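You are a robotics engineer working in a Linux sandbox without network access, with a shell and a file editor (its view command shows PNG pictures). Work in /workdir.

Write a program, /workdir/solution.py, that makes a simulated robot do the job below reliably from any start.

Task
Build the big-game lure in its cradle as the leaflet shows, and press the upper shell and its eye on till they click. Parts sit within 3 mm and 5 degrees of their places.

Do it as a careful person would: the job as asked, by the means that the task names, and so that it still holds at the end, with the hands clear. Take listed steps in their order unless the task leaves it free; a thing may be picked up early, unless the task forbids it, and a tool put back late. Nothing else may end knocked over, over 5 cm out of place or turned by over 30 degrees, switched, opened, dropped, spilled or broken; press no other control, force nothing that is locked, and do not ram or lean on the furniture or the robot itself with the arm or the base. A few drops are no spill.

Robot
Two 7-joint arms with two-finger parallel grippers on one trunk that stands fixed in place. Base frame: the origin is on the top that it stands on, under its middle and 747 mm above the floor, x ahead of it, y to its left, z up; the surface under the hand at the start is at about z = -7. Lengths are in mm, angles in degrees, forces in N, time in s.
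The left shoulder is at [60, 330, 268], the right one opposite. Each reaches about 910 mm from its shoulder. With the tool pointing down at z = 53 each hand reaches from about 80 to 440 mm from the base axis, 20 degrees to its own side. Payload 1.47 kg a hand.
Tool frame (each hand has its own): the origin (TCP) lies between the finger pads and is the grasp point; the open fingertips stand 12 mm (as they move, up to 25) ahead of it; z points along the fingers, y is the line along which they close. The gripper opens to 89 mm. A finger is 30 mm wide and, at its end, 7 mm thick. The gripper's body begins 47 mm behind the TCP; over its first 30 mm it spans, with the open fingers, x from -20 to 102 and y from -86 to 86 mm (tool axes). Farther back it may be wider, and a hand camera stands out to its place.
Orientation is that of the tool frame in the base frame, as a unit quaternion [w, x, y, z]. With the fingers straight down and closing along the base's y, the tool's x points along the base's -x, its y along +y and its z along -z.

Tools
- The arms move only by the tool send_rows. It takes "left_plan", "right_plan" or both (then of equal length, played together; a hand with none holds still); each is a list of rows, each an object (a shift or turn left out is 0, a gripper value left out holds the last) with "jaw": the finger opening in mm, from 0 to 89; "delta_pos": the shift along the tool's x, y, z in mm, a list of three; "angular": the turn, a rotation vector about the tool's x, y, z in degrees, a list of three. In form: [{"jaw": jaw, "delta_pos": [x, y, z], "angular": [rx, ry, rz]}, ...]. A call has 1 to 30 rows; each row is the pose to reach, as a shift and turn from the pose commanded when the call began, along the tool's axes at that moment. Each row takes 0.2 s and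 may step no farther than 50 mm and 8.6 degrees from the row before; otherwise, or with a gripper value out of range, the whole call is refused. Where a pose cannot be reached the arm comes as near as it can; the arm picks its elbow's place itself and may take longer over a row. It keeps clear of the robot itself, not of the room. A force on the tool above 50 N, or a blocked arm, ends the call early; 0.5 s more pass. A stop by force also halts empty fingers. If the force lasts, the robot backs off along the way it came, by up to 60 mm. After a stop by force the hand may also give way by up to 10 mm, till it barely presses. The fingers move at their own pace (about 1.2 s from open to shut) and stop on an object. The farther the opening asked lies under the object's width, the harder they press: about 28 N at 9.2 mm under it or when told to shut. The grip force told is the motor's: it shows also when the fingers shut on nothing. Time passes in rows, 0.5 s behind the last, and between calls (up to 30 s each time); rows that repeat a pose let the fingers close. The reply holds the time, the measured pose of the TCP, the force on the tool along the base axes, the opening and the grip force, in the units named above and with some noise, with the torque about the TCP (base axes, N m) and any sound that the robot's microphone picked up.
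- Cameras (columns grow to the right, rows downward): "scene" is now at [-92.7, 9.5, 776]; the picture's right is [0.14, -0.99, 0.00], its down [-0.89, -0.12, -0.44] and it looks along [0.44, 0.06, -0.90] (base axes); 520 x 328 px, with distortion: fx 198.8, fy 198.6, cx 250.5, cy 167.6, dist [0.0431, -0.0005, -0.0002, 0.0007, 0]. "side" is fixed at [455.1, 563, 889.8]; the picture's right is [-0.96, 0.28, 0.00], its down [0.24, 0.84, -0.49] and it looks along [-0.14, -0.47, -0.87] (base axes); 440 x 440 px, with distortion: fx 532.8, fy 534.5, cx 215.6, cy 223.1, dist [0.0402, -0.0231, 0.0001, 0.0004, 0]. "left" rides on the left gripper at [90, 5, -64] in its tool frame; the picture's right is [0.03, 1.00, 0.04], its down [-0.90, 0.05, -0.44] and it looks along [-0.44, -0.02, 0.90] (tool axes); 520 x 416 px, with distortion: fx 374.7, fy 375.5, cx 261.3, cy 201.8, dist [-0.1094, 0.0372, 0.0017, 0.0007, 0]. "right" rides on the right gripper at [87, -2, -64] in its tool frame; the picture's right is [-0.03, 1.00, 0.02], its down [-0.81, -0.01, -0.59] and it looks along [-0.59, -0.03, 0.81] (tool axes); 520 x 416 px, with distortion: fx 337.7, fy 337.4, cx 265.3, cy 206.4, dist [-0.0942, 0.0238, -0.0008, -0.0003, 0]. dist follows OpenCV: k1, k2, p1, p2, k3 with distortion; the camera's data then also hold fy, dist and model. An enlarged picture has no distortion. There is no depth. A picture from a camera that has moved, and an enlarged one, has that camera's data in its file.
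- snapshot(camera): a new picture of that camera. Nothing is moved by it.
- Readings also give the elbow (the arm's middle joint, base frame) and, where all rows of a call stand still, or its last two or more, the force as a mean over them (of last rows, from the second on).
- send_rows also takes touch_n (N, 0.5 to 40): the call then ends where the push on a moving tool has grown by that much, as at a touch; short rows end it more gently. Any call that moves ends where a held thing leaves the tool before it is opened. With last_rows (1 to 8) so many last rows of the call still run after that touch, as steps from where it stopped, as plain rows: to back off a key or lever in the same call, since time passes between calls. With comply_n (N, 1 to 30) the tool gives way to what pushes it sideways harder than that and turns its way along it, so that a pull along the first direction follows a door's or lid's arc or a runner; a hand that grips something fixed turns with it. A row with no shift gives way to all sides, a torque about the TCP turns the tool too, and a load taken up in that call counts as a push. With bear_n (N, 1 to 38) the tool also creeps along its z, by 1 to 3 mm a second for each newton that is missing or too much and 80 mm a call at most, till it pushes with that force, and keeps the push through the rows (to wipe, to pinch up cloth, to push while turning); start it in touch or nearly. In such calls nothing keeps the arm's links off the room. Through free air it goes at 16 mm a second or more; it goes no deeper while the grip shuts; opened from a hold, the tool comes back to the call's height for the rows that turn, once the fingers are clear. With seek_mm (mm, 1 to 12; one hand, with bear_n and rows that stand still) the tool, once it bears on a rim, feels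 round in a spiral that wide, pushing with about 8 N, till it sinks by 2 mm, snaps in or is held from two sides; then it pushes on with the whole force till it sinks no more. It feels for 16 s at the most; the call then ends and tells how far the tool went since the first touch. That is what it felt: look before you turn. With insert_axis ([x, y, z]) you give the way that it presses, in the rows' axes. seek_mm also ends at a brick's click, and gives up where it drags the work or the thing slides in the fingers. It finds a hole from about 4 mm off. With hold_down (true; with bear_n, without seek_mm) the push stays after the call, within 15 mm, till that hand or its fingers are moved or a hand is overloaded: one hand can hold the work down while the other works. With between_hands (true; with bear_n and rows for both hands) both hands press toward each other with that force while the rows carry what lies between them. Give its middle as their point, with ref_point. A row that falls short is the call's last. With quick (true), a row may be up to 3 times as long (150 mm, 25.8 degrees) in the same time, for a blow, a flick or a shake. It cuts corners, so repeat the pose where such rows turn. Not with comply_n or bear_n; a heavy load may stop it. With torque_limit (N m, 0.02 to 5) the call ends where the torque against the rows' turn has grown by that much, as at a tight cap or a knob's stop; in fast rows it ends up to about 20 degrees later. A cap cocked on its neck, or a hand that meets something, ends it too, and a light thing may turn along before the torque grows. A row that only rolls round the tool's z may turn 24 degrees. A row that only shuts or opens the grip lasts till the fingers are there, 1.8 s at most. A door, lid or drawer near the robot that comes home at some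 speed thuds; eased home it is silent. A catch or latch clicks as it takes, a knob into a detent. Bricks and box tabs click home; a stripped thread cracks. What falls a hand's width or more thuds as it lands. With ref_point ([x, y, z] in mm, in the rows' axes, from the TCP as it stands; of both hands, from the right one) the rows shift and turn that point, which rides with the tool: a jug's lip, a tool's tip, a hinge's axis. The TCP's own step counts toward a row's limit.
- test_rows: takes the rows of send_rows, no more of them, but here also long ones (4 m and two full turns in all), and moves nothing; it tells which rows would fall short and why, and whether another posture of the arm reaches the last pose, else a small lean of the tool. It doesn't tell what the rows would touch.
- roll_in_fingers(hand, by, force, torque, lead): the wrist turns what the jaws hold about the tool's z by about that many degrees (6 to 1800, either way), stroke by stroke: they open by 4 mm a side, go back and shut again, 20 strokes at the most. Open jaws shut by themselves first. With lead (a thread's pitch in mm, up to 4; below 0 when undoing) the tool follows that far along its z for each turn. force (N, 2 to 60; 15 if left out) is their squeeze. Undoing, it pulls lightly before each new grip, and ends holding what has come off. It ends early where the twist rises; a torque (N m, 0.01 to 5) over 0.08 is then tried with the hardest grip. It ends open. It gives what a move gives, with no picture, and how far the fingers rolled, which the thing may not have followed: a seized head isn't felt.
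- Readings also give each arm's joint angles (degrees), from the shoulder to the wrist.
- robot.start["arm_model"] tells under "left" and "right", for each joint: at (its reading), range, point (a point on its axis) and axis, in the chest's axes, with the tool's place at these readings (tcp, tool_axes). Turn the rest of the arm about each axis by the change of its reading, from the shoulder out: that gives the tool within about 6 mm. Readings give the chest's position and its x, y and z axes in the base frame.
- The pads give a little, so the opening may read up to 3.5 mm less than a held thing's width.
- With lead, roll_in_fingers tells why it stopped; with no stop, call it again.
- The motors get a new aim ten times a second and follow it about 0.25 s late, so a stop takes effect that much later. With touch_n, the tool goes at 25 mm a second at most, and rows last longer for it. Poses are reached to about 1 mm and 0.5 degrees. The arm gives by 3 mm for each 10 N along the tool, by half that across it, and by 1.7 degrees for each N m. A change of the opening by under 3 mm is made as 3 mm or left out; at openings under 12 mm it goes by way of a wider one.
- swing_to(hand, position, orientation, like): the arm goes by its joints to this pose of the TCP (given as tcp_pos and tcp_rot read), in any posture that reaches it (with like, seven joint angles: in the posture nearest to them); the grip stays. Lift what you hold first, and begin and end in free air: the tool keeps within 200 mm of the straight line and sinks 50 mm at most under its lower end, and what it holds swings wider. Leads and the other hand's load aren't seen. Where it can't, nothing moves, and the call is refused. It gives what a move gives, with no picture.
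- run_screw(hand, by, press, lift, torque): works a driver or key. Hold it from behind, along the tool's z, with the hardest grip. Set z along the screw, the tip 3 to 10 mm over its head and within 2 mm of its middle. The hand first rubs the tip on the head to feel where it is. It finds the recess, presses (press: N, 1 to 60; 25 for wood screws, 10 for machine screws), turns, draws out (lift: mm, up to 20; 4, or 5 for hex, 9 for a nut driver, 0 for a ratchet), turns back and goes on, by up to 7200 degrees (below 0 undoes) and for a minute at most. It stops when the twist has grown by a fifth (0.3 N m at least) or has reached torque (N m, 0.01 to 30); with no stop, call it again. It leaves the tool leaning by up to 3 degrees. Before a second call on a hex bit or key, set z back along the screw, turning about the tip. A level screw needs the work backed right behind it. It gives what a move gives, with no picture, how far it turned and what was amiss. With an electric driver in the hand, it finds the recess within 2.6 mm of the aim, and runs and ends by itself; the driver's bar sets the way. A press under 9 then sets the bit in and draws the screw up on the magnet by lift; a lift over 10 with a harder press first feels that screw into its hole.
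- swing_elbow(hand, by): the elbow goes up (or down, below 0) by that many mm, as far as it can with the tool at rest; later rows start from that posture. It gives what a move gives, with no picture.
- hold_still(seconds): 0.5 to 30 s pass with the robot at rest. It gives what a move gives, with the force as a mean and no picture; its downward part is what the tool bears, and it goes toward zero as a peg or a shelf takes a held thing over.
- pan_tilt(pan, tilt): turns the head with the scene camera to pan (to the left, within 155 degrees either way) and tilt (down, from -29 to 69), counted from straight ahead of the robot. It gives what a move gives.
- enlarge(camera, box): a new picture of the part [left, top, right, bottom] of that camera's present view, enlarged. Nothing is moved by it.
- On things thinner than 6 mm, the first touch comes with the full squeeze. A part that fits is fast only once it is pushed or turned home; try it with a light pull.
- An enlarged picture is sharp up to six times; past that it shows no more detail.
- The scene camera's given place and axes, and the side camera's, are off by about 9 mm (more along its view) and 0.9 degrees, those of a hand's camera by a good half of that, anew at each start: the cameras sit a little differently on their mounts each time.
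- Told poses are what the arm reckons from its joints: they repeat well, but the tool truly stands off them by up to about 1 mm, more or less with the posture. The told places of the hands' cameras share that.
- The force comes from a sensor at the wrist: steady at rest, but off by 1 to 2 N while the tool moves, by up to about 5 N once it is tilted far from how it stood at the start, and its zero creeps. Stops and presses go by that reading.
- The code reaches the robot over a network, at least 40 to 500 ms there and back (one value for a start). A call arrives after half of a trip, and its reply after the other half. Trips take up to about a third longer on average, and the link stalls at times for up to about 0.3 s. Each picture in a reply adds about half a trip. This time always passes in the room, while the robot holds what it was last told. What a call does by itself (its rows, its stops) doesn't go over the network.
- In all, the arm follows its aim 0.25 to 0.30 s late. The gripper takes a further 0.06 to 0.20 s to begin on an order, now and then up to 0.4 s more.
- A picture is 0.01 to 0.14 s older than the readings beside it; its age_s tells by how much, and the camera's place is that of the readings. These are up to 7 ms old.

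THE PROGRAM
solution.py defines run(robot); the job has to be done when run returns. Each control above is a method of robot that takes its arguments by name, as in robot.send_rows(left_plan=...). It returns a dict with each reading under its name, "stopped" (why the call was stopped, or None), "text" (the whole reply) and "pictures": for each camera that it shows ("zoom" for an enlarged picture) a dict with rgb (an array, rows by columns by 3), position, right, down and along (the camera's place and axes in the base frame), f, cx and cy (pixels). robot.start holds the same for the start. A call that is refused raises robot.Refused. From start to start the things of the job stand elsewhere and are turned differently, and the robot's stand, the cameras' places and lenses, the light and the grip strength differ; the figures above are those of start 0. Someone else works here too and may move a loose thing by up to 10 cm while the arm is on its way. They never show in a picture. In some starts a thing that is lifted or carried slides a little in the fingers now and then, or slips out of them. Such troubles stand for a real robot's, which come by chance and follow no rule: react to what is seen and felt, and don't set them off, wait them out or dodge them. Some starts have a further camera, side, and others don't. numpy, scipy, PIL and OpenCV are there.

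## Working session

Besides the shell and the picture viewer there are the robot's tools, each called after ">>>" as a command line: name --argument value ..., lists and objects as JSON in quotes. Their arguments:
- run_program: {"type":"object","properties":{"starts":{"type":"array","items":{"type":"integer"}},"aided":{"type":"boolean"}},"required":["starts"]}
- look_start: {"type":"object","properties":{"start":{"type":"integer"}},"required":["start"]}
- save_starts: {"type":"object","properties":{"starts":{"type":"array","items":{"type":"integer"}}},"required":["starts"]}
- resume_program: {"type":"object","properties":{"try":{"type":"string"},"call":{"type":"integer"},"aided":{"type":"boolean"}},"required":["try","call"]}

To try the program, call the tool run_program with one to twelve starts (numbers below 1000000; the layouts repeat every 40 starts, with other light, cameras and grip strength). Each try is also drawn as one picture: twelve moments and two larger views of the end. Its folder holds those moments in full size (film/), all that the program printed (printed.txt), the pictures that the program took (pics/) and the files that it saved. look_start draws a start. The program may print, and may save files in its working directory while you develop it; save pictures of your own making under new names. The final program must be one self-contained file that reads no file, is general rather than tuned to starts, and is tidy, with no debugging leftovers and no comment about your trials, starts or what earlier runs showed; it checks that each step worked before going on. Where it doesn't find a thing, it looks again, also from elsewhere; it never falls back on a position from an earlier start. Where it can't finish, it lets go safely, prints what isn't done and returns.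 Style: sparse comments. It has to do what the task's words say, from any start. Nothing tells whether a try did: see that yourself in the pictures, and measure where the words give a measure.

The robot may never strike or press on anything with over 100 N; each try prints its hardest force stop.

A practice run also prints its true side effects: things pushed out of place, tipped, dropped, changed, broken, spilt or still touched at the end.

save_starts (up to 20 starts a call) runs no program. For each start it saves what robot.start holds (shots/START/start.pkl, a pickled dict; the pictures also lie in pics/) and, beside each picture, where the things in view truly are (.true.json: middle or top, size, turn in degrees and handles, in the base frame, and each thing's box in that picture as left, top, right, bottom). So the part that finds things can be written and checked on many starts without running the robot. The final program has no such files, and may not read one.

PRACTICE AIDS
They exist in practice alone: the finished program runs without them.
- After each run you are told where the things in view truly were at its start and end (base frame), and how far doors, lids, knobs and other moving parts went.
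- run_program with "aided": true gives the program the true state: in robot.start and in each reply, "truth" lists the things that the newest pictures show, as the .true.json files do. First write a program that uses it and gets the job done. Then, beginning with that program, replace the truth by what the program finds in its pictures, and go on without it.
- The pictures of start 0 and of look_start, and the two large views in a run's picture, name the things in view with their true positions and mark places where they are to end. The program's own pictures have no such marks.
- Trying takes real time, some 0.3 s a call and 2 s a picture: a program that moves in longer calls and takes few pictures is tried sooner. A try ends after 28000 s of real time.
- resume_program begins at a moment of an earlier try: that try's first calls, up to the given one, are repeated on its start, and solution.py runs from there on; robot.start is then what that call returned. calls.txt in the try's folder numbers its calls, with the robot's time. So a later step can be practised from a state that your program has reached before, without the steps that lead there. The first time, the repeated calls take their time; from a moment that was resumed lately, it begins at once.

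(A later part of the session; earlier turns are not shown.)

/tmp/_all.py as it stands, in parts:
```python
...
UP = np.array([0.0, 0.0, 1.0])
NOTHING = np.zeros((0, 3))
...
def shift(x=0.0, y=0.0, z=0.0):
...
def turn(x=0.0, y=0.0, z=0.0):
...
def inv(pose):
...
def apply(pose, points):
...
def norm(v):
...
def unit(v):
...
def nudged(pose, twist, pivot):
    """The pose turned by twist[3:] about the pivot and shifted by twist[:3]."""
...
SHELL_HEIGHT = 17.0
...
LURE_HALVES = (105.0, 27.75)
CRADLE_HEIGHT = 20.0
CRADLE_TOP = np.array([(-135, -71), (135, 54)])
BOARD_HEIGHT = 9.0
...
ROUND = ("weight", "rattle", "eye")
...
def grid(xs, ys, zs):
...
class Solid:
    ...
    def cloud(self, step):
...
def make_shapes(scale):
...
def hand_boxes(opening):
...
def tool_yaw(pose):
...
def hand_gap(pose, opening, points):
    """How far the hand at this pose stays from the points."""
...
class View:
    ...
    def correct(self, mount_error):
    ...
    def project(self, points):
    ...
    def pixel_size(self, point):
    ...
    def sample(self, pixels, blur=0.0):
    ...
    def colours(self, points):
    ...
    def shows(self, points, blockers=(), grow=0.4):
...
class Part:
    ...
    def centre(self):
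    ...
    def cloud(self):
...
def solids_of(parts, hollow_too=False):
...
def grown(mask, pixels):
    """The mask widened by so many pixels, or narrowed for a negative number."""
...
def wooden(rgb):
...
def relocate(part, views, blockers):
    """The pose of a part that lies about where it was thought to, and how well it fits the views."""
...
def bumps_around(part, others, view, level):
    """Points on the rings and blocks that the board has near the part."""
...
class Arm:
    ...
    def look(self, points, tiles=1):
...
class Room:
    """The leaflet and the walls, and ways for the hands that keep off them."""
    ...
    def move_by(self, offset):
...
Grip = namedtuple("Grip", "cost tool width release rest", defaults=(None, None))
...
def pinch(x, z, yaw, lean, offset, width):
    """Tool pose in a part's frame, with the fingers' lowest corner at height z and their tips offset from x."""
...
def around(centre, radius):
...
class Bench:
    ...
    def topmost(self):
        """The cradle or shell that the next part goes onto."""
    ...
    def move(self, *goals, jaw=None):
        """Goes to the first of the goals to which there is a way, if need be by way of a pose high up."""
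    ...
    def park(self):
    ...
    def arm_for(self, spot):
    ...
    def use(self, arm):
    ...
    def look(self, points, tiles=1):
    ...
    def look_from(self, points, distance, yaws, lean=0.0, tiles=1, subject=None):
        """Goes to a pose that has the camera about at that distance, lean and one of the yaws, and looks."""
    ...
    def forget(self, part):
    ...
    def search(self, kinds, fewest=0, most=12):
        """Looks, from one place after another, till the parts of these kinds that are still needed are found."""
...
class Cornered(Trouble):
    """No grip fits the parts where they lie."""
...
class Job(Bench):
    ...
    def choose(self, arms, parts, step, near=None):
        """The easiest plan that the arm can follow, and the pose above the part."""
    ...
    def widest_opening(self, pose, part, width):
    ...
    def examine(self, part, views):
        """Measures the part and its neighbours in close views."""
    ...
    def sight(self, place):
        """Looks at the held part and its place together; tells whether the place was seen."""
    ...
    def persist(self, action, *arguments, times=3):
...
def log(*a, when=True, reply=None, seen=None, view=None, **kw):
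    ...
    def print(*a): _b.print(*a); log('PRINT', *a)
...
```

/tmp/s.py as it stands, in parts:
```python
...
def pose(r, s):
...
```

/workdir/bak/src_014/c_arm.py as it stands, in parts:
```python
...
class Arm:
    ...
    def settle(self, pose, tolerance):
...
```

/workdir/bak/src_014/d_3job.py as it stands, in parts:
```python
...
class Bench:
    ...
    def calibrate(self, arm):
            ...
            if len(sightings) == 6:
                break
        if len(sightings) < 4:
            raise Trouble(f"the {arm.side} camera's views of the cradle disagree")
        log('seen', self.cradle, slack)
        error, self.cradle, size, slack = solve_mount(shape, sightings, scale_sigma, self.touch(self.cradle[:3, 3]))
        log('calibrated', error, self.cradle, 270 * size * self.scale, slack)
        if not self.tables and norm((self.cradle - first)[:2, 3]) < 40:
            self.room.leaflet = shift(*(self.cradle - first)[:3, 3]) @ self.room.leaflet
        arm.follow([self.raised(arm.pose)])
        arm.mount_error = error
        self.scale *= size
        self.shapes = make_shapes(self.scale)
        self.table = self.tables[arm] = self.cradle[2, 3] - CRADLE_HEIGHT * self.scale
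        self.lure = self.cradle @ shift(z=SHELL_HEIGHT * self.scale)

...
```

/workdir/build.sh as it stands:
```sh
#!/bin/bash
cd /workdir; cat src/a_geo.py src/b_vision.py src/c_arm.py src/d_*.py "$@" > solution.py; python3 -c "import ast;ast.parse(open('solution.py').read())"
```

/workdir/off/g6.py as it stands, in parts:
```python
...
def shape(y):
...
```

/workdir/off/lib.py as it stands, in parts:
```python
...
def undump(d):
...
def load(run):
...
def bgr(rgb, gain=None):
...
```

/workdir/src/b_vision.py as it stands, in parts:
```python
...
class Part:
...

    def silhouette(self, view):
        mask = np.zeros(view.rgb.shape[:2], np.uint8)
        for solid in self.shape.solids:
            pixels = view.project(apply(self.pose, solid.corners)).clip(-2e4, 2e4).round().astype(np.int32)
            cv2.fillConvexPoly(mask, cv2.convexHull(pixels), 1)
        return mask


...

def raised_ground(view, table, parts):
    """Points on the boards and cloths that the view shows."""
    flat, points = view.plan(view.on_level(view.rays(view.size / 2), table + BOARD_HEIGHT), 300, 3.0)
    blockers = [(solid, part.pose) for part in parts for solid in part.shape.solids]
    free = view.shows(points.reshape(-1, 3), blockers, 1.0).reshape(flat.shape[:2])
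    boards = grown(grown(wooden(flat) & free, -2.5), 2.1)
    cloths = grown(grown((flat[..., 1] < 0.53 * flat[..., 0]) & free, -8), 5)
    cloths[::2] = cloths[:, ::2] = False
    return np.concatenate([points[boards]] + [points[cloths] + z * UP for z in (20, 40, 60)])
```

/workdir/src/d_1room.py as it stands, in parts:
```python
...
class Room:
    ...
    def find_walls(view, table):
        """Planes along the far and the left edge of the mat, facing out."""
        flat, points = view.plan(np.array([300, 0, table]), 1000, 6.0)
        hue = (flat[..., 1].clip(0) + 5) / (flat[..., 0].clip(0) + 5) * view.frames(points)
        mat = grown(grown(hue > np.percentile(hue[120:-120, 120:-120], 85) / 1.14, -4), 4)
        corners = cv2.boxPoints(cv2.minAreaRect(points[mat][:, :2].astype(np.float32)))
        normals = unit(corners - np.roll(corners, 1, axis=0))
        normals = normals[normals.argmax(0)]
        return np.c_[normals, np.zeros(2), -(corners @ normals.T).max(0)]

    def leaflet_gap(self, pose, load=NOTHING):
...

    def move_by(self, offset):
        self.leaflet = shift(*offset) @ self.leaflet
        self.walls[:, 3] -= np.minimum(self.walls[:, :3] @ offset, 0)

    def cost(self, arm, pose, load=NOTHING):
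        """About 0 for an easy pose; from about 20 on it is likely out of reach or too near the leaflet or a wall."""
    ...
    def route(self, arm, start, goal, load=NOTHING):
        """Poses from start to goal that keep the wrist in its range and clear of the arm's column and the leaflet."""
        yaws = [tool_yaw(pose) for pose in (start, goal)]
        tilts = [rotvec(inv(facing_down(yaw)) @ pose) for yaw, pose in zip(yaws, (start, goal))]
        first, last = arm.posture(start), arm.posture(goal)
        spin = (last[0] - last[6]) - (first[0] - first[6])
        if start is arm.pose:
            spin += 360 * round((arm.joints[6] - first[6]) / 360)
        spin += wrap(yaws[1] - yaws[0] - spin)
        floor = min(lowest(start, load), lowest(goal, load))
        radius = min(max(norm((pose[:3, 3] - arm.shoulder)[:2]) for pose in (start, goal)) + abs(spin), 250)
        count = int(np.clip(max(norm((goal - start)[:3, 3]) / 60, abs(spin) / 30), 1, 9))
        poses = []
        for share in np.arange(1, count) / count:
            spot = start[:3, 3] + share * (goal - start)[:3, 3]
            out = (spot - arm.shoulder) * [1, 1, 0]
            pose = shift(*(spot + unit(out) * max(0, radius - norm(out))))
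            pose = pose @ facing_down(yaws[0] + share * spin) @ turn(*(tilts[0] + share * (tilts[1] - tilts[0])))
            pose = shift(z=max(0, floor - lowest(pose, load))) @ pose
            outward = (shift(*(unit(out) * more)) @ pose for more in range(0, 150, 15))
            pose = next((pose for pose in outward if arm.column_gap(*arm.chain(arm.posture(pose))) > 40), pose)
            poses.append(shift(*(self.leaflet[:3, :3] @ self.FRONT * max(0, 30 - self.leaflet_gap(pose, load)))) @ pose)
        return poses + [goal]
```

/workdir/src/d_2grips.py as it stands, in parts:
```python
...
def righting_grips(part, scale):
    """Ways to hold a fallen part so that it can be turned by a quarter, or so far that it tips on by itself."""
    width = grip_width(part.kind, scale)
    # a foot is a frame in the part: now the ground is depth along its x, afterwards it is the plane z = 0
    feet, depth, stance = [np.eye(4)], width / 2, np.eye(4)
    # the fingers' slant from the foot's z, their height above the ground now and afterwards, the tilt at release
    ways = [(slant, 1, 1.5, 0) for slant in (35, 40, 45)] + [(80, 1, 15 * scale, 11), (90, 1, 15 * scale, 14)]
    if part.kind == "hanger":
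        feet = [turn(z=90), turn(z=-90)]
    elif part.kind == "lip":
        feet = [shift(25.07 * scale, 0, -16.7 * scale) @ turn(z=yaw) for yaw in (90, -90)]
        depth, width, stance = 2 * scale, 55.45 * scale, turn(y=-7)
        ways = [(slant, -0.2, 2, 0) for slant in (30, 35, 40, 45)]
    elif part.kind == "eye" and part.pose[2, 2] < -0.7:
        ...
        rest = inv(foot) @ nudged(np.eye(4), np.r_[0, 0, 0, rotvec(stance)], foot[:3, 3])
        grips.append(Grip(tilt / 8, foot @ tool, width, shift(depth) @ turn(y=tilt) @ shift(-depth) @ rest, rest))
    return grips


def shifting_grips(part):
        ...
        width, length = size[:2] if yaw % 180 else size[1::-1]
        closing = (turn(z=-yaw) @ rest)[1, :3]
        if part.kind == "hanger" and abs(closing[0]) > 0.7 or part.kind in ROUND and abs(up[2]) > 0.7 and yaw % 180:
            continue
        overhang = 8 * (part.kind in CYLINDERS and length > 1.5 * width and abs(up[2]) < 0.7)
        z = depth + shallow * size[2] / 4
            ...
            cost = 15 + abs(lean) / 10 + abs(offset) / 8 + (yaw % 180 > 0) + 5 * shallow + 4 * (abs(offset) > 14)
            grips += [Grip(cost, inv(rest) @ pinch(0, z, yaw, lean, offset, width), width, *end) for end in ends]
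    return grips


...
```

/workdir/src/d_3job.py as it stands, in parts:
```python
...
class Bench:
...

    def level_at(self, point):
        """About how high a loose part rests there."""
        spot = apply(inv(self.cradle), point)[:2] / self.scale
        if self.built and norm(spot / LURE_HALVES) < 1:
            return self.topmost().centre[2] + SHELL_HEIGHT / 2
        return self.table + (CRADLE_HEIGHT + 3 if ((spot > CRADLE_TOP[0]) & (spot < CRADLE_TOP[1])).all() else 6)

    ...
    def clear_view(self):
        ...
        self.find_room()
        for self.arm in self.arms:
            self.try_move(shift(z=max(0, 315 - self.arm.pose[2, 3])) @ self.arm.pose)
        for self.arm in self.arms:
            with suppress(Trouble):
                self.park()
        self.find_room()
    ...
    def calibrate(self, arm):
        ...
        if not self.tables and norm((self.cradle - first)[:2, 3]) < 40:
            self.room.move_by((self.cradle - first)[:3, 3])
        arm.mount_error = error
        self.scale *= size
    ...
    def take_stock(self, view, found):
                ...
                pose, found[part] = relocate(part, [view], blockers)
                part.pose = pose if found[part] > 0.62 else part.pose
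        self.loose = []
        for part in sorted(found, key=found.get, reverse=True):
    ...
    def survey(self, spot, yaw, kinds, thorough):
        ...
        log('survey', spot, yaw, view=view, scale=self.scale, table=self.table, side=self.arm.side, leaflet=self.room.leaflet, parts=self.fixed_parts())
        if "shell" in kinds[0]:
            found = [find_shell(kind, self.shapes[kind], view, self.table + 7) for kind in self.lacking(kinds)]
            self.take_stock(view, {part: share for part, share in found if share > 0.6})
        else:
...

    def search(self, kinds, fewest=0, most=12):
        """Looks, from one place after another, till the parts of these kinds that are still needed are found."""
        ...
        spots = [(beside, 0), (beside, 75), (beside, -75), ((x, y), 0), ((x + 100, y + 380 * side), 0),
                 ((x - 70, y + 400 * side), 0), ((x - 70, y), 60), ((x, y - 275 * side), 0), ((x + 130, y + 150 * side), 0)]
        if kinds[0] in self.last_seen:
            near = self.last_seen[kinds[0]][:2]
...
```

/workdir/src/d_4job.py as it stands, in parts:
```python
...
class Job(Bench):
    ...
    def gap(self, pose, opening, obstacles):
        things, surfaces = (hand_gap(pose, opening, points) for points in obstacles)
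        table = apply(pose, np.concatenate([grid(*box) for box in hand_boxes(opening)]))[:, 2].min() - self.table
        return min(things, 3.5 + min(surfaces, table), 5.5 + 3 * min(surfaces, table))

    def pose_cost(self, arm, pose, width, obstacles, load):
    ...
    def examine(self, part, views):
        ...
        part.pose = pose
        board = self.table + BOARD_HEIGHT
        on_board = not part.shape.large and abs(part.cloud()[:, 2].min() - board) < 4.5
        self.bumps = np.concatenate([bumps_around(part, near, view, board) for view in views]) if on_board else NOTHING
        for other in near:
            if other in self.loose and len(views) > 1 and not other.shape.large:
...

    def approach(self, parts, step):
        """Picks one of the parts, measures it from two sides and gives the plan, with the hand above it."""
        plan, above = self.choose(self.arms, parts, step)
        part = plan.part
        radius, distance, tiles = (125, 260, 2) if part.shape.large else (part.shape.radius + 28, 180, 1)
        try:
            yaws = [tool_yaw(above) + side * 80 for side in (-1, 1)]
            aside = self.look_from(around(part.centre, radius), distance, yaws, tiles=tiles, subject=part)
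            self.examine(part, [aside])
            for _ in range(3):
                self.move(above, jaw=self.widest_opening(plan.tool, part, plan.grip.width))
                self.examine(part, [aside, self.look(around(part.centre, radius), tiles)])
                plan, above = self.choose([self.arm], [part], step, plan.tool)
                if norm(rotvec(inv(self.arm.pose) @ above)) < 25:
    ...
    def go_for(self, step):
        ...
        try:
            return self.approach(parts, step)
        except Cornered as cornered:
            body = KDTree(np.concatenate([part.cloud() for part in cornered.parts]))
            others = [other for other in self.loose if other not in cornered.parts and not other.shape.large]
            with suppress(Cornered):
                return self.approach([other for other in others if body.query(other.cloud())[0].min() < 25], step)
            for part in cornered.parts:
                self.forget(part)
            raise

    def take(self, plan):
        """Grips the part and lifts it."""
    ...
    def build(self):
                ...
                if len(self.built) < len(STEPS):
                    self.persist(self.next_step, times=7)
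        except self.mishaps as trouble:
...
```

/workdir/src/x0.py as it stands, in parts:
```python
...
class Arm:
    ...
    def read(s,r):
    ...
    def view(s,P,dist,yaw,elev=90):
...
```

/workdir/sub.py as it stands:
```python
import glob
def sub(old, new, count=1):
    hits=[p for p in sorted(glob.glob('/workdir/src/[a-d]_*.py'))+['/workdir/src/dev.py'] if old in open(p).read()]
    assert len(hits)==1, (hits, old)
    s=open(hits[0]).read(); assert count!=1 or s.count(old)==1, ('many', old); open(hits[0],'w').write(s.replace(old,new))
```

View /workdir/v/show.png

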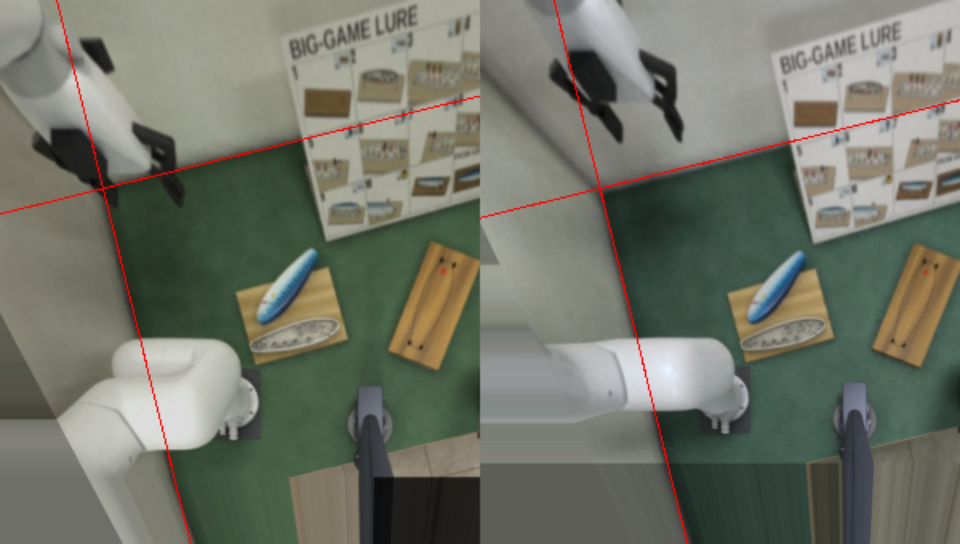

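```bash
cd /workdir; cat > /tmp/ed3.py <<'E'
from sub import sub
sub('''        """Planes along the far and the left edge of the mat, facing out."""''', '''        """Planes that face out along the far and the left edge of the mat, with a margin for the camera's error."""''')
sub("        return np.c_[normals, np.zeros(2), -(corners @ normals.T).max(0)]\n", '''        return np.c_[normals, np.zeros(2), 25 - (corners @ normals.T).max(0)]

    def measure_wall(self, view, table):
        """Corrects the left wall by a hand camera's view, if that shows the edge of the mat."""
        normal, offsets = self.walls[1, :3], np.arange(-40, 90, 2.0)
        feet = np.outer(np.arange(-100, 700, 10), np.cross(normal, UP)) - self.walls[1, 3] * normal + table * UP
        points = feet[:, None] + offsets[:, None] * normal
        rgb = view.sample(view.project(points)).clip(0) + 5
        seen = view.shows(points.reshape(-1, 3), grow=8).reshape(points.shape[:2])
        hue = np.where(seen, rgb[..., 1] / rgb[..., 0], np.nan)
        edges = offsets[:-5][(hue[:, :-5] > 1.12 * hue[:, 5:]).sum(0) > 10]
        log('wall', self.walls[1], edges)
        if len(edges):
            self.walls[1, 3] += 14 - edges[-1]
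''')
sub('''    def move_by(self, offset):
        self.leaflet = shift(*offset) @ self.leaflet
        self.walls[:, 3] -= np.minimum(self.walls[:, :3] @ offset, 0)

''', '')
sub("            self.room.move_by((self.cradle - first)[:3, 3])\n", "            self.room.leaflet = shift(*(self.cradle - first)[:3, 3]) @ self.room.leaflet\n")
sub('''        for self.arm in self.arms:
            self.park()

''', '''        for self.arm in self.arms:
            self.park()
        self.room.measure_wall(self.left.look(around(self.left.pose[:3, 3] * [1, 1, 0], 400)), self.table)

''')
sub('''        if "shell" in kinds[0]:
            found =''', '''        if "shell" in kinds[0]:
            self.room.measure_wall(view, self.table)
            found =''')
sub('''        if start is arm.pose:
            spin += 360 * round((arm.joints[6] - first[6]) / 360)
''', '''        if start is arm.pose and abs(arm.joints[6] - first[6]) > 270:
            spin += 360 * np.sign(arm.joints[6] - first[6])
''')
E
PYTHONPATH=. python3 /tmp/ed3.py; cat > /tmp/q.py <<'E'
exec(open('/workdir/off/lib.py').read())
import re
for run in sorted(glob.glob('/workdir/runs/01[5-9]*')+glob.glob('/workdir/runs/02*')):
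    try: l = [l for l in open(run + '/log.txt') if ' room ' in l][-1]
    except Exception: continue
    w = np.array(re.findall(r'\[([^\]|]*)\]', l)[0].split(), float).reshape(2, 4)
    if w[1] @ [60, 330, 0, 1] < -330: continue
    try: D = pickle.load(open(run + '/dump.pkl', 'rb'))
    except Exception: continue
    d = next((d for d in D if d['tag'] == 'survey' and d.get('side') == 'left'), None)
    if d is None: continue
    v = undump(d); out = []
    for raw in (0, 1):
        r = Room.__new__(Room); r.walls = w.copy(); r.walls[:, :3] = unit(r.walls[:, :3]); r.walls[:, 3] += 25; b = r.walls[1, 3]
        if raw: v.correct(np.eye(4))
        r.measure_wall(v, -5 if raw else d['table']); out.append(round(r.walls[1] @ [60, 330, 0, 1] - 14) if r.walls[1, 3] != b else None)
    print(run[14:], round(w[1] @ [60, 330, 0, 1]), out, end='; ')
E
python3 /tmp/q.py; for s in 113 127 107; do python3 off/story.py 022_start$s | grep "examine v[0-9]* \(hanger\|lip\)" | tail -4 | cut -c1-80; done
```

```text
0 wall [   0.11    0.99    0.   -495.15] []
0 wall [   0.11    0.99    0.   -495.15] []
015_start25 -187 [None, None]; 0 wall [  -0.24    0.97    0.   -435.2 ] []
0 wall [  -0.24    0.97    0.   -435.2 ] []
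015_start7 -154 [None, None]; 0 wall [  -0.17    0.99    0.   -434.83] []
0 wall [  -0.17    0.99    0.   -434.83] []
016_start4 -147 [None, None]; 0 wall [  -0.24    0.97    0.   -435.02] []
0 wall [  -0.24    0.97    0.   -435.02] []
016_start7 -154 [None, None]; 0 wall [  -0.18    0.98    0.   -579.1 ] []
0 wall [  -0.18    0.98    0.   -579.1 ] []
016_start9 -292 [None, None]; 0 wall [   0.11    0.99    0.   -495.96] []
0 wall [   0.11    0.99    0.   -495.96] []
019_start25 -188 [None, None]; 0 wall [  -0.25    0.97    0.   -577.88] []
0 wall [  -0.25    0.97    0.   -577.88] []
020_start14 -298 [None, None]; 0 wall [   0.04    1.      0.   -526.67] []
0 wall [   0.04    1.      0.   -526.67] []
021_start19 -219 [None, None]; 0 wall [   0.11    0.99    0.   -605.78] []
0 wall [   0.11    0.99    0.   -605.78] []
021_start32 -297 [None, None]; 0 wall [   0.09    1.      0.   -629.98] []
0 wall [   0.09    1.      0.   -629.98] []
022_start113 -320 [None, None]; 0 wall [  -0.24    0.97    0.   -475.69] []
0 wall [  -0.24    0.97    0.   -475.69] []
022_start127 -195 [None, None]; 932 examine v67 hanger 0.87 [211 -234 6|0 0 -10] foot 9.95
965 examine v72 hanger 0.92 [236 -332 7|0 0 -56] foot 10.39
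969 examine v73 hanger 0.91 [236 -331 6|0 0 -56] foot 9.68
1184 examine v84 hanger 0.36 [312 -417 4|85 20 169] foot -2.30
1126 examine v90 lip 0.63 [241 -144 40|-89 34 -111] foot 9.16
1130 examine v91 lip 0.79 [250 -147 53|-88 36 -113] foot 20.60
1165 examine v93 lip 0.91 [250 -147 54|-88 36 -113] foot 21.01
1175 examine v94 lip 0.72 [250 -148 54|-88 37 -113] foot 20.14
1233 examine v88 lip 0.81 [301 79 21|-90 -3 -5] foot 19.09
1240 examine v89 lip 0.74 [301 78 22|-90 -1 -5] foot 19.52
1273 examine v90 lip 0.82 [101 -18 35|-0 -7 27] foot 20.57
1276 examine v91 lip 0.69 [101 -18 35|-0 -7 27] foot 21.10
```

```bash
cd /workdir; PYTHONPATH=. python3 - <<'E'
from sub import sub
sub('''            self.room.measure_wall(view, self.table)
            found =''', '''            found =''')
E
cat > off/t_crop.py <<'E'
exec(open('/workdir/off/lib.py').read())
ims = []
for a in sys.argv[1:]:
    run, i, *xy = a.split(','); d = pickle.load(open(f'/workdir/runs/{run}/dump.pkl', 'rb'))[int(i)]; v = undump(d); im = bgr(v.rgb)
    if xy:
        p = np.array([*map(float, xy), 5]); r = int(75 / v.pixel_size(p)); im = cv2.getRectSubPix(im, (2 * r, int(1.6 * r)), tuple(v.project(p)))
    im = cv2.resize(im, (400, 320), interpolation=cv2.INTER_AREA); cv2.putText(im, a[9:], (4, 16), 0, 0.5, (0, 255, 255), 1); ims.append(im)
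while len(ims) % 4 and len(ims) > 4: ims.append(0 * ims[0])
cv2.imwrite('/workdir/v/show.png', np.vstack([np.hstack(ims[i:i + 4]) for i in range(0, len(ims), 4)]))
E
awk '$1==930' runs/022_start107/log.txt | grep -o "('lip[^)]*)"; python3 off/t_crop.py 022_start113,79,268,-463 022_start123,67 022_start107,76,378,-308 022_start127,94
```

```text
('lipL', 329, -310, 7)
```

View /workdir/v/show.png

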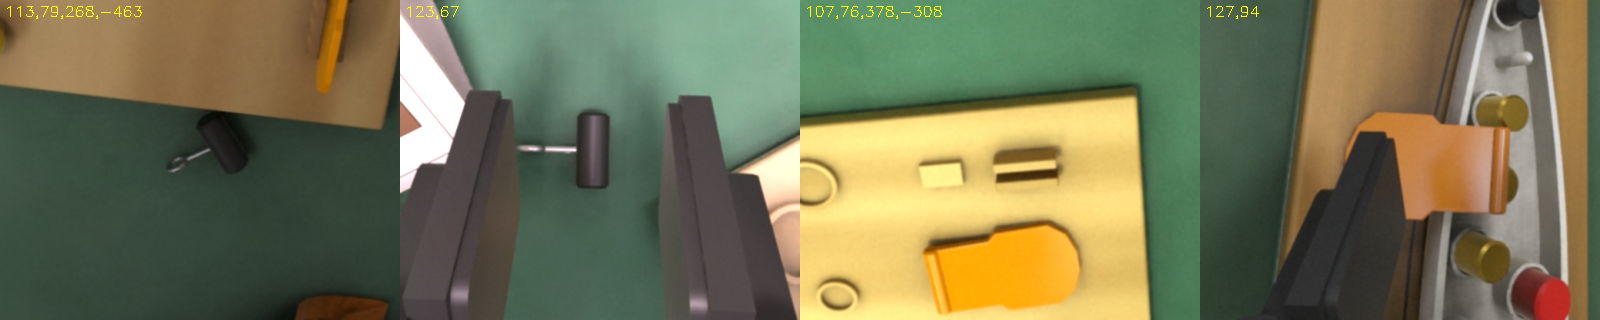

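```bash
cd /workdir; python3 off/story.py 022_start127 1126 1190 | cut -c1-150; python3 off/t_met.py 022_start127 "met something" 2>&1 | cut -c1-220 | head; echo; python3 off/story.py 022_start113 | grep -B12 -m1 "does not go in" | cut -c1-130;  python3 off/story.py 022_start113 | grep "CHECK.*weight\|DROP\|go in" | cut -c1-100
```

```text
1126 examine v90 lip 0.63 [241 -144 40|-89 34 -111] foot 9.16
1130 examine v91 lip 0.79 [250 -147 53|-88 36 -113] foot 20.60
  (T/no x4)
1130 plan lip left 47.02 tool [234 -183 57|179 -16 66] grip [29 -26 -0|90 -0 160] put [194 -170 49|180 20 -22]
1140 PRINT the left arm did not arrive (out of reach).
1150 survey v92
1150 plan lip right 16.71 tool [248 -183 60|137 -34 -174] grip [26 -24 11|180 45 -90] put [246 -63 48|-170 45 75]
1165 examine v93 lip 0.91 [250 -147 54|-88 36 -113] foot 21.01
1175 examine v94 lip 0.72 [250 -148 54|-88 37 -113] foot 20.14
1175 plan lip right 23.76 tool [246 -184 56|128 -40 -164] grip [26 -23 11|180 35 -90] put [207 -48 48|-172 35 73]
1182 PRINT the fingers met something above the lip.
022_start127 1026.0 v85 lip. grip 25.79 -21.88 11.12|180.0 30.0 -90.0 off [-2.3 -6.1  7.5] F [-0.6, -0.4, 0.5] [-1.2, -1.8, 1.9] op 73.3 stopped in row 13  15
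022_start127 1182.0 v94 lip. grip 25.79 -22.72 11.25|180.0 35.0 -90.0 off [-1.4 -3.7  5.6] F [-0.2, -0.8, 0.6] [0.2, 0.0, 1.8] op 62.7 stopped in row 13  15

590 plan rattle at 14 mm right 0.44 tool [309 -346 46|-180 0 -43] grip [0 0 41|180 0 0] put [314 -44 59|180 0 -12]
599 gripped 15.20 15.57 from 31.57 off [0.44 -0.15 -0.43
606 PRINT DROP rattle f0.9.
610 survey v38
610 plan rattle at 14 mm right 6.45 tool [317 -430 44|-180 0 -74] grip [-11 0 41|180 0 0] put [311 -55 59|180 0 78]
644 examine v39 rattle 0.97 [321 -440 6|0 0 12] foot 9.57
648 examine v40 rattle 0.85 [321 -440 6|0 -0 4] foot 9.46
648 plan rattle at 14 mm right 6.89 tool [323 -451 46|-180 0 -76] grip [11 0 41|180 0 0] put [311 -55 59|-180 0 -102]
659 gripped 15.60 15.57 from 31.57 off [-0.34 -0.32 -0.07
666 held rattl 0.89 [0.03 0.22 0.05] [ 0. 0.2 -0.09] y 0.22
672 held rattl 0.87 [0.27 0.07 0.22] [-0.48 6.35 0.08] y 0.29
679 held rattl 0.87 [ 0.06 -0.03 0.02] [-0.05 1.68 -0.05] y 0.26
684 PRINT the rattle at 14 mm does not go in.
314 PRINT DROP weight f0.1.
378 CHECK v17 weight at -50 mm 0.92 1.00 [0.08 0.04 0.09]
495 CHECK v27 weight at -26 mm 0.87 1.00 [0.02 0.02 0.06]
579 CHECK v35 weight at -2 mm 0.76 1.00 [0.46 0.01 0.06]
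606 PRINT DROP rattle f0.9.
684 PRINT the rattle at 14 mm does not go in.
749 PRINT the rattle at 14 mm does not go in.
898 PRINT DROP hanger f0.0.
```

```bash
cd /workdir; cat > /tmp/ed4.py <<'E'
from sub import sub
sub('''        table = apply(pose, np.concatenate([grid(*box) for box in hand_boxes(opening)]))[:, 2].min() - self.table
        return min(things, 3.5 + min(surfaces, table), 5.5 + 3 * min(surfaces, table))
''', '''        corners = apply(inv(self.cradle) @ pose, np.concatenate([grid(*box) for box in hand_boxes(opening)]))
        low, high = CRADLE_TOP * self.scale
        slab = np.c_[low - corners[:, :2], corners[:, :2] - high, corners[:, 2]].max(1).min()
        surfaces = min(surfaces, slab, corners[:, 2].min() + CRADLE_HEIGHT * self.scale)
        return min(things, 3.5 + surfaces, 5.5 + 3 * surfaces)
''')
sub('''        try:
            return self.approach(parts, step)
        except Cornered as cornered:
            body = KDTree(np.concatenate([part.cloud() for part in cornered.parts]))
            others = [other for other in self.loose if other not in cornered.parts and not other.shape.large]
            with suppress(Cornered):
                return self.approach([other for other in others if body.query(other.cloud())[0].min() < 25], step)
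            for part in cornered.parts:
                self.forget(part)
            raise
''', '''        try:
            return self.approach([part for part in parts if self.over_lure(part.centre)] or parts, step)
        except Cornered as cornered:
            parts = cornered.parts
        for part in parts:
            self.study(part)
        body = KDTree(np.concatenate([part.cloud() for part in parts]))
        others = [other for other in self.loose if other not in parts and not other.shape.large]
        for group in (parts, [other for other in others if body.query(other.cloud())[0].min() < 25]):
            with suppress(Cornered):
                return self.approach(group, step)
        for part in parts:
            self.forget(part)
        raise Cornered(step.kind, parts)
''')
sub('''    def approach(self, parts, step):
        """Picks one of the parts, measures it from two sides and gives the plan, with the hand above it."""
        plan, above = self.choose(self.arms, parts, step)
        part = plan.part
        radius, distance, tiles = (125, 260, 2) if part.shape.large else (part.shape.radius + 28, 180, 1)
        try:
            yaws = [tool_yaw(above) + side * 80 for side in (-1, 1)]
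            aside = self.look_from(around(part.centre, radius), distance, yaws, tiles=tiles, subject=part)
            self.examine(part, [aside])
            for _ in range(3):
                self.move(above, jaw=self.widest_opening(plan.tool, part, plan.grip.width))
                self.examine(part, [aside, self.look(around(part.centre, radius), tiles)])
''', '''    def close_view(self, part, yaws=()):
        """A view of the part from one of the yaws, or without any from where the hand is."""
        radius, distance, tiles = (125, 260, 2) if part.shape.large else (part.shape.radius + 28, 180, 1)
        points = around(part.centre, radius)
        return self.look_from(points, distance, yaws, tiles=tiles, subject=part) if yaws else self.look(points, tiles)

    def study(self, part):
        self.use(self.arm_for(part.centre))
        first = self.close_view(part, range(-180, 180, 60))
        self.examine(part, [first])
        self.examine(part, [first, self.close_view(part, [tool_yaw(first.tool) + side for side in (-100, 100)])])

    def approach(self, parts, step):
        """Picks one of the parts, measures it from two sides and gives the plan, with the hand above it."""
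        plan, above = self.choose(self.arms, parts, step)
        part = plan.part
        try:
            aside = self.close_view(part, [tool_yaw(above) + side for side in (-80, 80)])
            self.examine(part, [aside])
            for _ in range(3):
                self.move(above, jaw=self.widest_opening(plan.tool, part, plan.grip.width))
                self.examine(part, [aside, self.close_view(part)])
''')
sub('''    def level_at(self, point):
        """About how high a loose part rests there."""
        spot = apply(inv(self.cradle), point)[:2] / self.scale
        if self.built and norm(spot / LURE_HALVES) < 1:
            return self.topmost().centre[2] + SHELL_HEIGHT / 2
''', '''    def over_lure(self, point):
        return bool(self.built) and norm(apply(inv(self.cradle), point)[:2] / LURE_HALVES) < self.scale

    def level_at(self, point):
        """About how high a loose part rests there."""
        if self.over_lure(point):
            return self.topmost().centre[2] + SHELL_HEIGHT / 2
        spot = apply(inv(self.cradle), point)[:2] / self.scale
''')
sub('''        part.pose = pose
        board = self.table''', '''        sight = views[-1].eye - apply(pose, part.shape.centre)
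        sunk = max(0, self.table - 2 - apply(pose, part.shape.solids[0].corners)[:, 2].min()) * (len(views) == 1)
        part.pose = shift(*(sight * sunk / sight[2])) @ pose
        board = self.table''')
sub('''        closing = (turn(z=-yaw) @ rest)[1, :3]
        if part.kind == "hanger" and abs(closing[0]) > 0.7 or part.kind in ROUND and abs(up[2]) > 0.7 and yaw % 180:
            continue
''', '''        if part.kind in ROUND and abs(up[2]) > 0.7 and yaw % 180:
            continue
''')
sub('''            grips += [Grip(cost, inv(rest) @ pinch(0, z, yaw, lean, offset, width), width, *end) for end in ends]
    return grips
''', '''            grips += [Grip(cost, inv(rest) @ pinch(0, z, yaw, lean, offset, width), width, *end) for end in ends]
    return [grip for grip in grips if hand_gap(grip.tool, grip.width, part.shape.wire[:, :3]) > 2]
''')
sub('''                 ((x - 70, y + 400 * side), 0), ((x - 70, y), 60), ((x, y - 275 * side), 0), ((x + 130, y + 150 * side), 0)]
''', '''                 ((x - 70, y + 400 * side), 0), ((x - 70, y), 60), ((x, y - 275 * side), 0), ((x + 130, y + 150 * side), 0),
                 ((620, y + 380 * side), 140 * side), ((620, y - 380 * side), -140 * side)]
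''')
sub("def search(self, kinds, fewest=0, most=12):", "def search(self, kinds, fewest=0, most=14):")
sub("self.persist(self.next_step, times=7)", "self.persist(self.next_step, times=12)")
E
PYTHONPATH=. python3 /tmp/ed4.py; python3 off/story.py 022_start158 | grep -B4 "missed the" | cut -c1-140; python3 off/story.py 022_start123 | grep -B3 "missed the\|PRINT the part slipped\|met something" | grep -v REPLY | cut -c1-140
```

```text
964 examine v75 hanger 0.83 [401 -259 10|-84 1 -4] foot 5.83
970 examine v76 hanger 0.74 [402 -260 12|-86 3 -3] foot 7.79
970 plan hanger at -91 mm right 10.42 tool [405 -232 38|176 -41 -90] grip [-0 -24 30|180 45 -90] put [194 86 48|180 45 72]
980 gripped 0.00 10.69 from 26.69 off [-0.19 -0.33 -2.04
982 PRINT the fingers missed the hanger.
--
1354 plan hanger at -91 mm left 25.55 tool [395 111 45|-168 10 157] grip [-0 -23 34|180 -80 90] put [414 5 57|180 -69 72]
1366 examine v90 hanger 0.79 [424 93 23|-90 12 65] foot 16.47
1366 plan hanger at -91 mm left 27.93 tool [395 111 45|-168 10 157] grip [-0 -23 34|180 -80 90] put [414 5 57|180 -69 72]
1389 gripped 0.00 10.69 from 16.69 off [-2.06 -0.39 -4.17
1391 PRINT the fingers missed the hanger.
440 plan weight at -2 mm right 20.58 tool [264 -438 30|180 20 -62] grip [-24 0 25|180 -70 0] put [338 -17 39|180 -62 -57]
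451 gripped 12.20 12.25 from 18.25 off [-0.13 -0.08 0.54
454 PRINT the part slipped out of the fingers.
--
1335 examine v88 lip 0.68 [160 -129 10|-89 -5 3] foot 16.02
1335 plan lip right 30.84 tool [181 -115 37|-173 -44 -92] grip [24 -25 13|180 45 -90] put [144 -19 39|-170 45 100]
1354 gripped 0.00 52.27 from 61.27 off [2.70 -0.07 -5.50
1358 PRINT the fingers missed the lip.
--
1406 examine v91 lip 0.65 [182 -128 10|90 -4 -5] foot 15.99
1406 plan lip right 34.07 tool [205 -117 36|-174 -45 -100] grip [24 -25 13|180 45 -90] put [144 -19 39|-170 45 100]
1427 gripped 0.00 52.27 from 68.27 off [3.51 -0.07 -5.52
1430 PRINT the fingers missed the lip.
--
1531 plan lip right 1.42 tool [141 -44 56|180 -4 4] grip [31 -0 29|180 -10 180] put [329 -99 56|180 -10 133]
1541 gripped 2.90 2.60 from 18.60 off [0.09 -0.15 -0.41
1543 PRINT the part slipped out of the fingers.
--
1575 plan lip right 3.35 tool [138 -45 54|180 6 4] grip [34 -0 27|180 0 180] put [331 -102 53|180 0 133]
1590 gripped 2.90 2.60 from 18.60 off [0.10 0.03 0.00
1592 PRINT the part slipped out of the fingers.
--
1866 plan eye right 18.32 tool [371 -158 19|-180 8 179] grip [-14 0 -21|0 -8 180] put [338 -16 34|180 -74 -57]
1873 examine v131 eye 0.79 [384 -159 -2|180 -0 8] foot -0.27
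1873 plan eye right 15.56 tool [371 -159 19|-180 8 178] grip [-14 0 -21|0 -8 180] put [338 -16 34|180 -74 -57]
1883 PRINT the fingers met something above the eye.
```

```bash
cd /workdir; cat > /tmp/ed5.py <<'E'
from sub import sub
sub('''    if part.kind == "hanger":
        feet = [turn(z=90), turn(z=-90)]
''', '''    if part.kind == "hanger":
        feet, ways[1:3] = [turn(z=90), turn(z=-90)], [(40, 1, 0.5, 0), (45, 1, -0.7, 0)]
''')
sub('''        grips.append(Grip(tilt / 8, foot @ tool, width, shift(depth) @ turn(y=tilt) @ shift(-depth) @ rest, rest))
''', '''        drop = 0 if tilt else max(0, 1.5 - afterwards)
        release = shift(depth, 0, drop) @ turn(y=tilt) @ shift(-depth) @ rest
        grips.append(Grip(tilt / 8 + drop / 2, foot @ tool, width, release, rest))
''')
sub('''        sight = views[-1].eye - apply(pose, part.shape.centre)
        sunk = max(0, self.table - 2 - apply(pose, part.shape.solids[0].corners)[:, 2].min()) * (len(views) == 1)
        part.pose = shift(*(sight * sunk / sight[2])) @ pose
''', '''        part.pose = pose
        part.settle(views[-1], self.table - (2 if len(views) == 1 else 6))
''')
sub('''    def silhouette(self, view):''', '''    def settle(self, view, floor):
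        """Mends what a view measures badly: the tilt of a lip that lies flat, and a depth beyond the floor."""
        normal, sight = self.pose[:3, 1] * np.sign(self.pose[2, 1]), view.eye - self.centre
        if self.kind == "lip" and normal[2] > 0.988:
            self.pose = nudged(self.pose, np.r_[0, 0, 0, np.degrees(np.cross(normal, UP))], self.centre)
        self.pose = shift(*(sight * max(0, floor - self.cloud()[:, 2].min()) / sight[2])) @ self.pose

    def silhouette(self, view):''')
E
PYTHONPATH=. python3 /tmp/ed5.py; python3 off/t_met.py 022_start123 "met something" 2>&1 | cut -c1-200; python3 off/t_met.py "021_start1" "met something" 2>&1 | cut -c1-200;  python3 off/story.py 021_start1 | grep -B3 "met something\|missed the" | grep -v "REPLY\|^--\|T/no" | cut -c1-130
```

```text
022_start123 1883.0 v131 eye. grip -13.54 0.00 -20.59|0.0 -8.0 180.0 off [-0.3  0.6  8.6] F [-0.5, 0.0, 1.3] [-0.7, -0.4, 2.3] op 19.5 stopped in row 13  15
021_start1 1575.0 v106 eye. grip 0.00 0.00 25.47|180.0 0.0 0.0 off [1.  0.8 8.4] F [0.2, -0.1, -0.2] [0.4, -0.5, 0.0] op 20.8 stopped in row 13  15
021_start1 1648.0 v112 eye. grip 6.00 0.00 25.47|180.0 0.0 0.0 off [ 0.5 -0.   7.8] F [0.0, -0.2, 0.1] [0.3, -0.8, 2.7] op 30.4 stopped in row 14  15
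Traceback (most recent call last):
  File "/workdir/off/t_met.py", line 3, in <module>
    L = open(d + '/log.txt').read().splitlines(); C = [c for c in pickle.load(open(d + '/calls.pkl', 'rb'))[2] if c['name'] != 'test_rows' and 'after' in c]
                                                                              ~~~~^^^^^^^^^^^^^^^^^^^^^^^^
FileNotFoundError: [Errno 2] No such file or directory: 'runs/021_start17/calls.pkl'
1560 examine v105 eye 0.98 [281 -94 -6|-0 0 0] foot 0.09
1565 examine v106 eye 0.93 [282 -94 -6|-0 -0 -3] foot 0.29
1565 plan eye right 3.57 tool [282 -94 20|180 0 77] grip [0 0 25|180 0 0] put [228 130 73|180 0 60]
1575 PRINT the fingers met something above the eye.
1598 examine v109 eye 0.85 [282 -94 -6|0 -0 7] foot 0.61
1598 plan eye right 6.49 tool [283 -90 22|180 10 77] grip [4 0 28|180 10 0] put [227 134 76|180 10 100]
1611 gripped 0.00 14.41 from 23.41 off [-4.28 1.26 -3.08
1613 PRINT the fingers missed the eye.
1632 examine v111 eye 0.97 [284 -97 -6|-0 0 -5] foot 0.21
1637 examine v112 eye 0.97 [284 -97 -6|-0 0 -13] foot 0.15
1637 plan eye right 10.70 tool [285 -91 19|-180 0 87] grip [6 0 25|180 0 0] put [223 133 73|180 0 150]
1648 PRINT the fingers met something above the eye.
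```

```bash
cd /workdir; python3 off/multi.py 330 021_start1 106 022_start123 131; grep "examine" runs/022_start123/log.txt | tail -4 | cut -c1-60; awk '$1>1800' runs/022_start123/log.txt | grep survey | head -3 | cut -c1-60
```

```text
1866   view 130 examine eye 0.77 [384.49 -158.77 -1.95|179.5
1873   view 131 examine eye 0.79 [384.29 -159.07 -1.97|179.9
1905   view 133 examine eye 0.77 [384.82 -158.98 -1.03|-179.
1910   view 134 examine eye 0.75 [384.48 -158.94 -2.24|179.7
1832   view 127 survey [ 289.6 -164.3] 20
1844   view 128 survey [ 289.6 -164.3] 70
1891   view 132 survey [ 384.3  -159.07] 35
```

View /workdir/v/show.png

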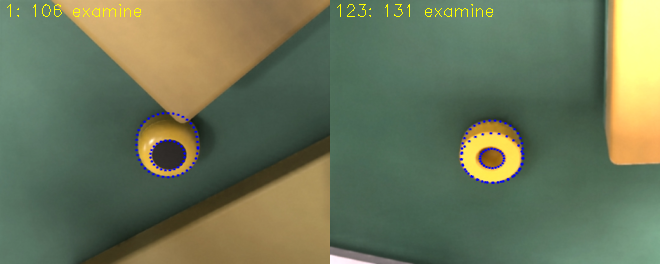

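```bash
cd /workdir; cat > /tmp/ed6.py <<'E'
from sub import sub
sub('''def raised_ground(view, table, parts):''', '''def boards_beside(part, others, views, level):
    """Points on the boards that stand near a part on the mat."""
    steps = np.arange(-1, 1, 0.03) * (part.shape.radius + 22)
    points = grid(part.centre[0] + steps, part.centre[1] + steps, [level])
    seen = np.array([view.shows(points, solids_of([part, *others], True), 2) for view in views])
    wood = np.array([wooden(view.colours(points)) for view in views])
    return points[seen.any(0) & (wood | ~seen).all(0)]


def raised_ground(view, table, parts):''')
sub('''        board = self.table + BOARD_HEIGHT
        on_board = not part.shape.large and abs(part.cloud()[:, 2].min() - board) < 4.5
        self.bumps = np.concatenate([bumps_around(part, near, view, board) for view in views]) if on_board else NOTHING
''', '''        board, foot, self.bumps = self.table + BOARD_HEIGHT, part.cloud()[:, 2].min(), NOTHING
        if not part.shape.large and foot < board - 4.5:
            self.bumps = boards_beside(part, near, views, board)
        elif not part.shape.large and foot < board + 4.5:
            self.bumps = np.concatenate([bumps_around(part, near, view, board) for view in views])
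''')
E
PYTHONPATH=. python3 /tmp/ed6.py; cat > /tmp/q.py <<'E'
exec(open('/workdir/off/lib.py').read())
for run in ('021_start1', '022_start158', '022_start144'):
    D = pickle.load(open(f'/workdir/runs/{run}/dump.pkl', 'rb')); out = []
    for i in range(1, len(D)):
        if D[i]['tag'] == D[i-1]['tag'] == 'examine' and 'shell' not in D[i]['parts'][0][0]:
            sh = globals().setdefault('sh' + run, None) or make_shapes(D[i]['scale']); globals()['sh' + run] = sh
            ps = [Part(k, sh[k], p) for k, p in D[i]['parts']]; t = D[1]['table']
            if ps[0].cloud()[:, 2].min() < t + 4:
                vs = [undump(D[i-1]), undump(D[i])]; ps[0].pose = relocate(ps[0], vs, [])[0]
                b = boards_beside(ps[0], ps[1:], vs, t + 9)
                out.append((i, ps[0].kind[:3], len(b), round(float(KDTree(b[:, :2]).query(ps[0].cloud()[:, :2])[0].min()), 1) if len(b) else None))
    print(run, out)
E
python3 /tmp/q.py; python3 off/t_plan.py 31 7 2>&1 | cut -c1-200; python3 off/t_fall.py lip,han,inv "range(1,40,6)"; ./build.sh src/x1.py src/dev.py; cp -r src bak/src_023
```

```text
021_start1 [(12, 'wei', 962, 12.3), (18, 'wei', 611, 11.4), (106, 'eye', 1184, 0.2), (109, 'eye', 1245, 0.1), (112, 'eye', 1338, 0.1), (115, 'eye', 1240, 0.2)]
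022_start158 [(18, 'wei', 1725, 3.0), (24, 'wei', 1265, 2.2), (32, 'rat', 499, 13.5), (43, 'rat', 79, 24.9), (46, 'rat', 0, None), (54, 'han', 797, 0.6), (63, 'han', 1937, 0.1), (65, 'han', 1973, 0.2), (68, 'han', 1050, 0.7), (79, 'han', 2001, 0.1), (109, 'lip', 241, 0.0), (136, 'eye', 536, 0.0)]
022_start144 [(12, 'wei', 710, 16.7), (56, 'han', 547, 7.3), (62, 'han', 1, 1.1), (102, 'eye', 498, 0.2)]
31 loL2 weR0 weR3/10 weR5/20 raR1/10 raR13/30 haR2/10 haR9/10 haR3/10 liR2/10 upL1 eyR6/20 13s
7 loL17/30 weR0 weR0 weR0 raR0 raR0 haR0 haR2 haR2 liR1 upL3/20 eyR1 4s
lip 1:R14,L2 7:R13,R1 13:R18,L0 19:R19,R7 25:R16,SR18,R4 31:R12,R2 37:R16,R1 10s
han 1:R10,L2 7:R12,R1 13:R12,L0 19:R14,R6 25:R13,R6 31:R14,R0 37:R15,R1 13s
inv 1:R9,L11,R2 7:R12,R24,R1 13:R10,L11,R1 19:R15,R22,R2 25:R17,R22,R2 31:R18,R15,R1 37:R12,L11,R2 22s
```

```bash
cd /workdir; PYTHONPATH=. python3 - <<'E'
from sub import sub
sub('''    return points[seen.any(0) & (wood | ~seen).all(0)]
''', '''    boards = (seen.any(0) & (wood | ~seen).all(0)).reshape(len(steps), -1)
    return points[grown(grown(boards, -1.5), 1.5).ravel()]
''')
E
python3 /tmp/q.py | tail -1; ./build.sh src/x1.py src/dev.py; rm -r bak/src_023; cp -r src bak/src_023; df -h /workdir | tail -1
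```

```text
022_start144 [(12, 'wei', 707, 16.7), (56, 'han', 546, 7.3), (62, 'han', 0, None), (102, 'eye', 479, 15.0)]
/dev/vda        252G  6.4G   75G   8% /
```

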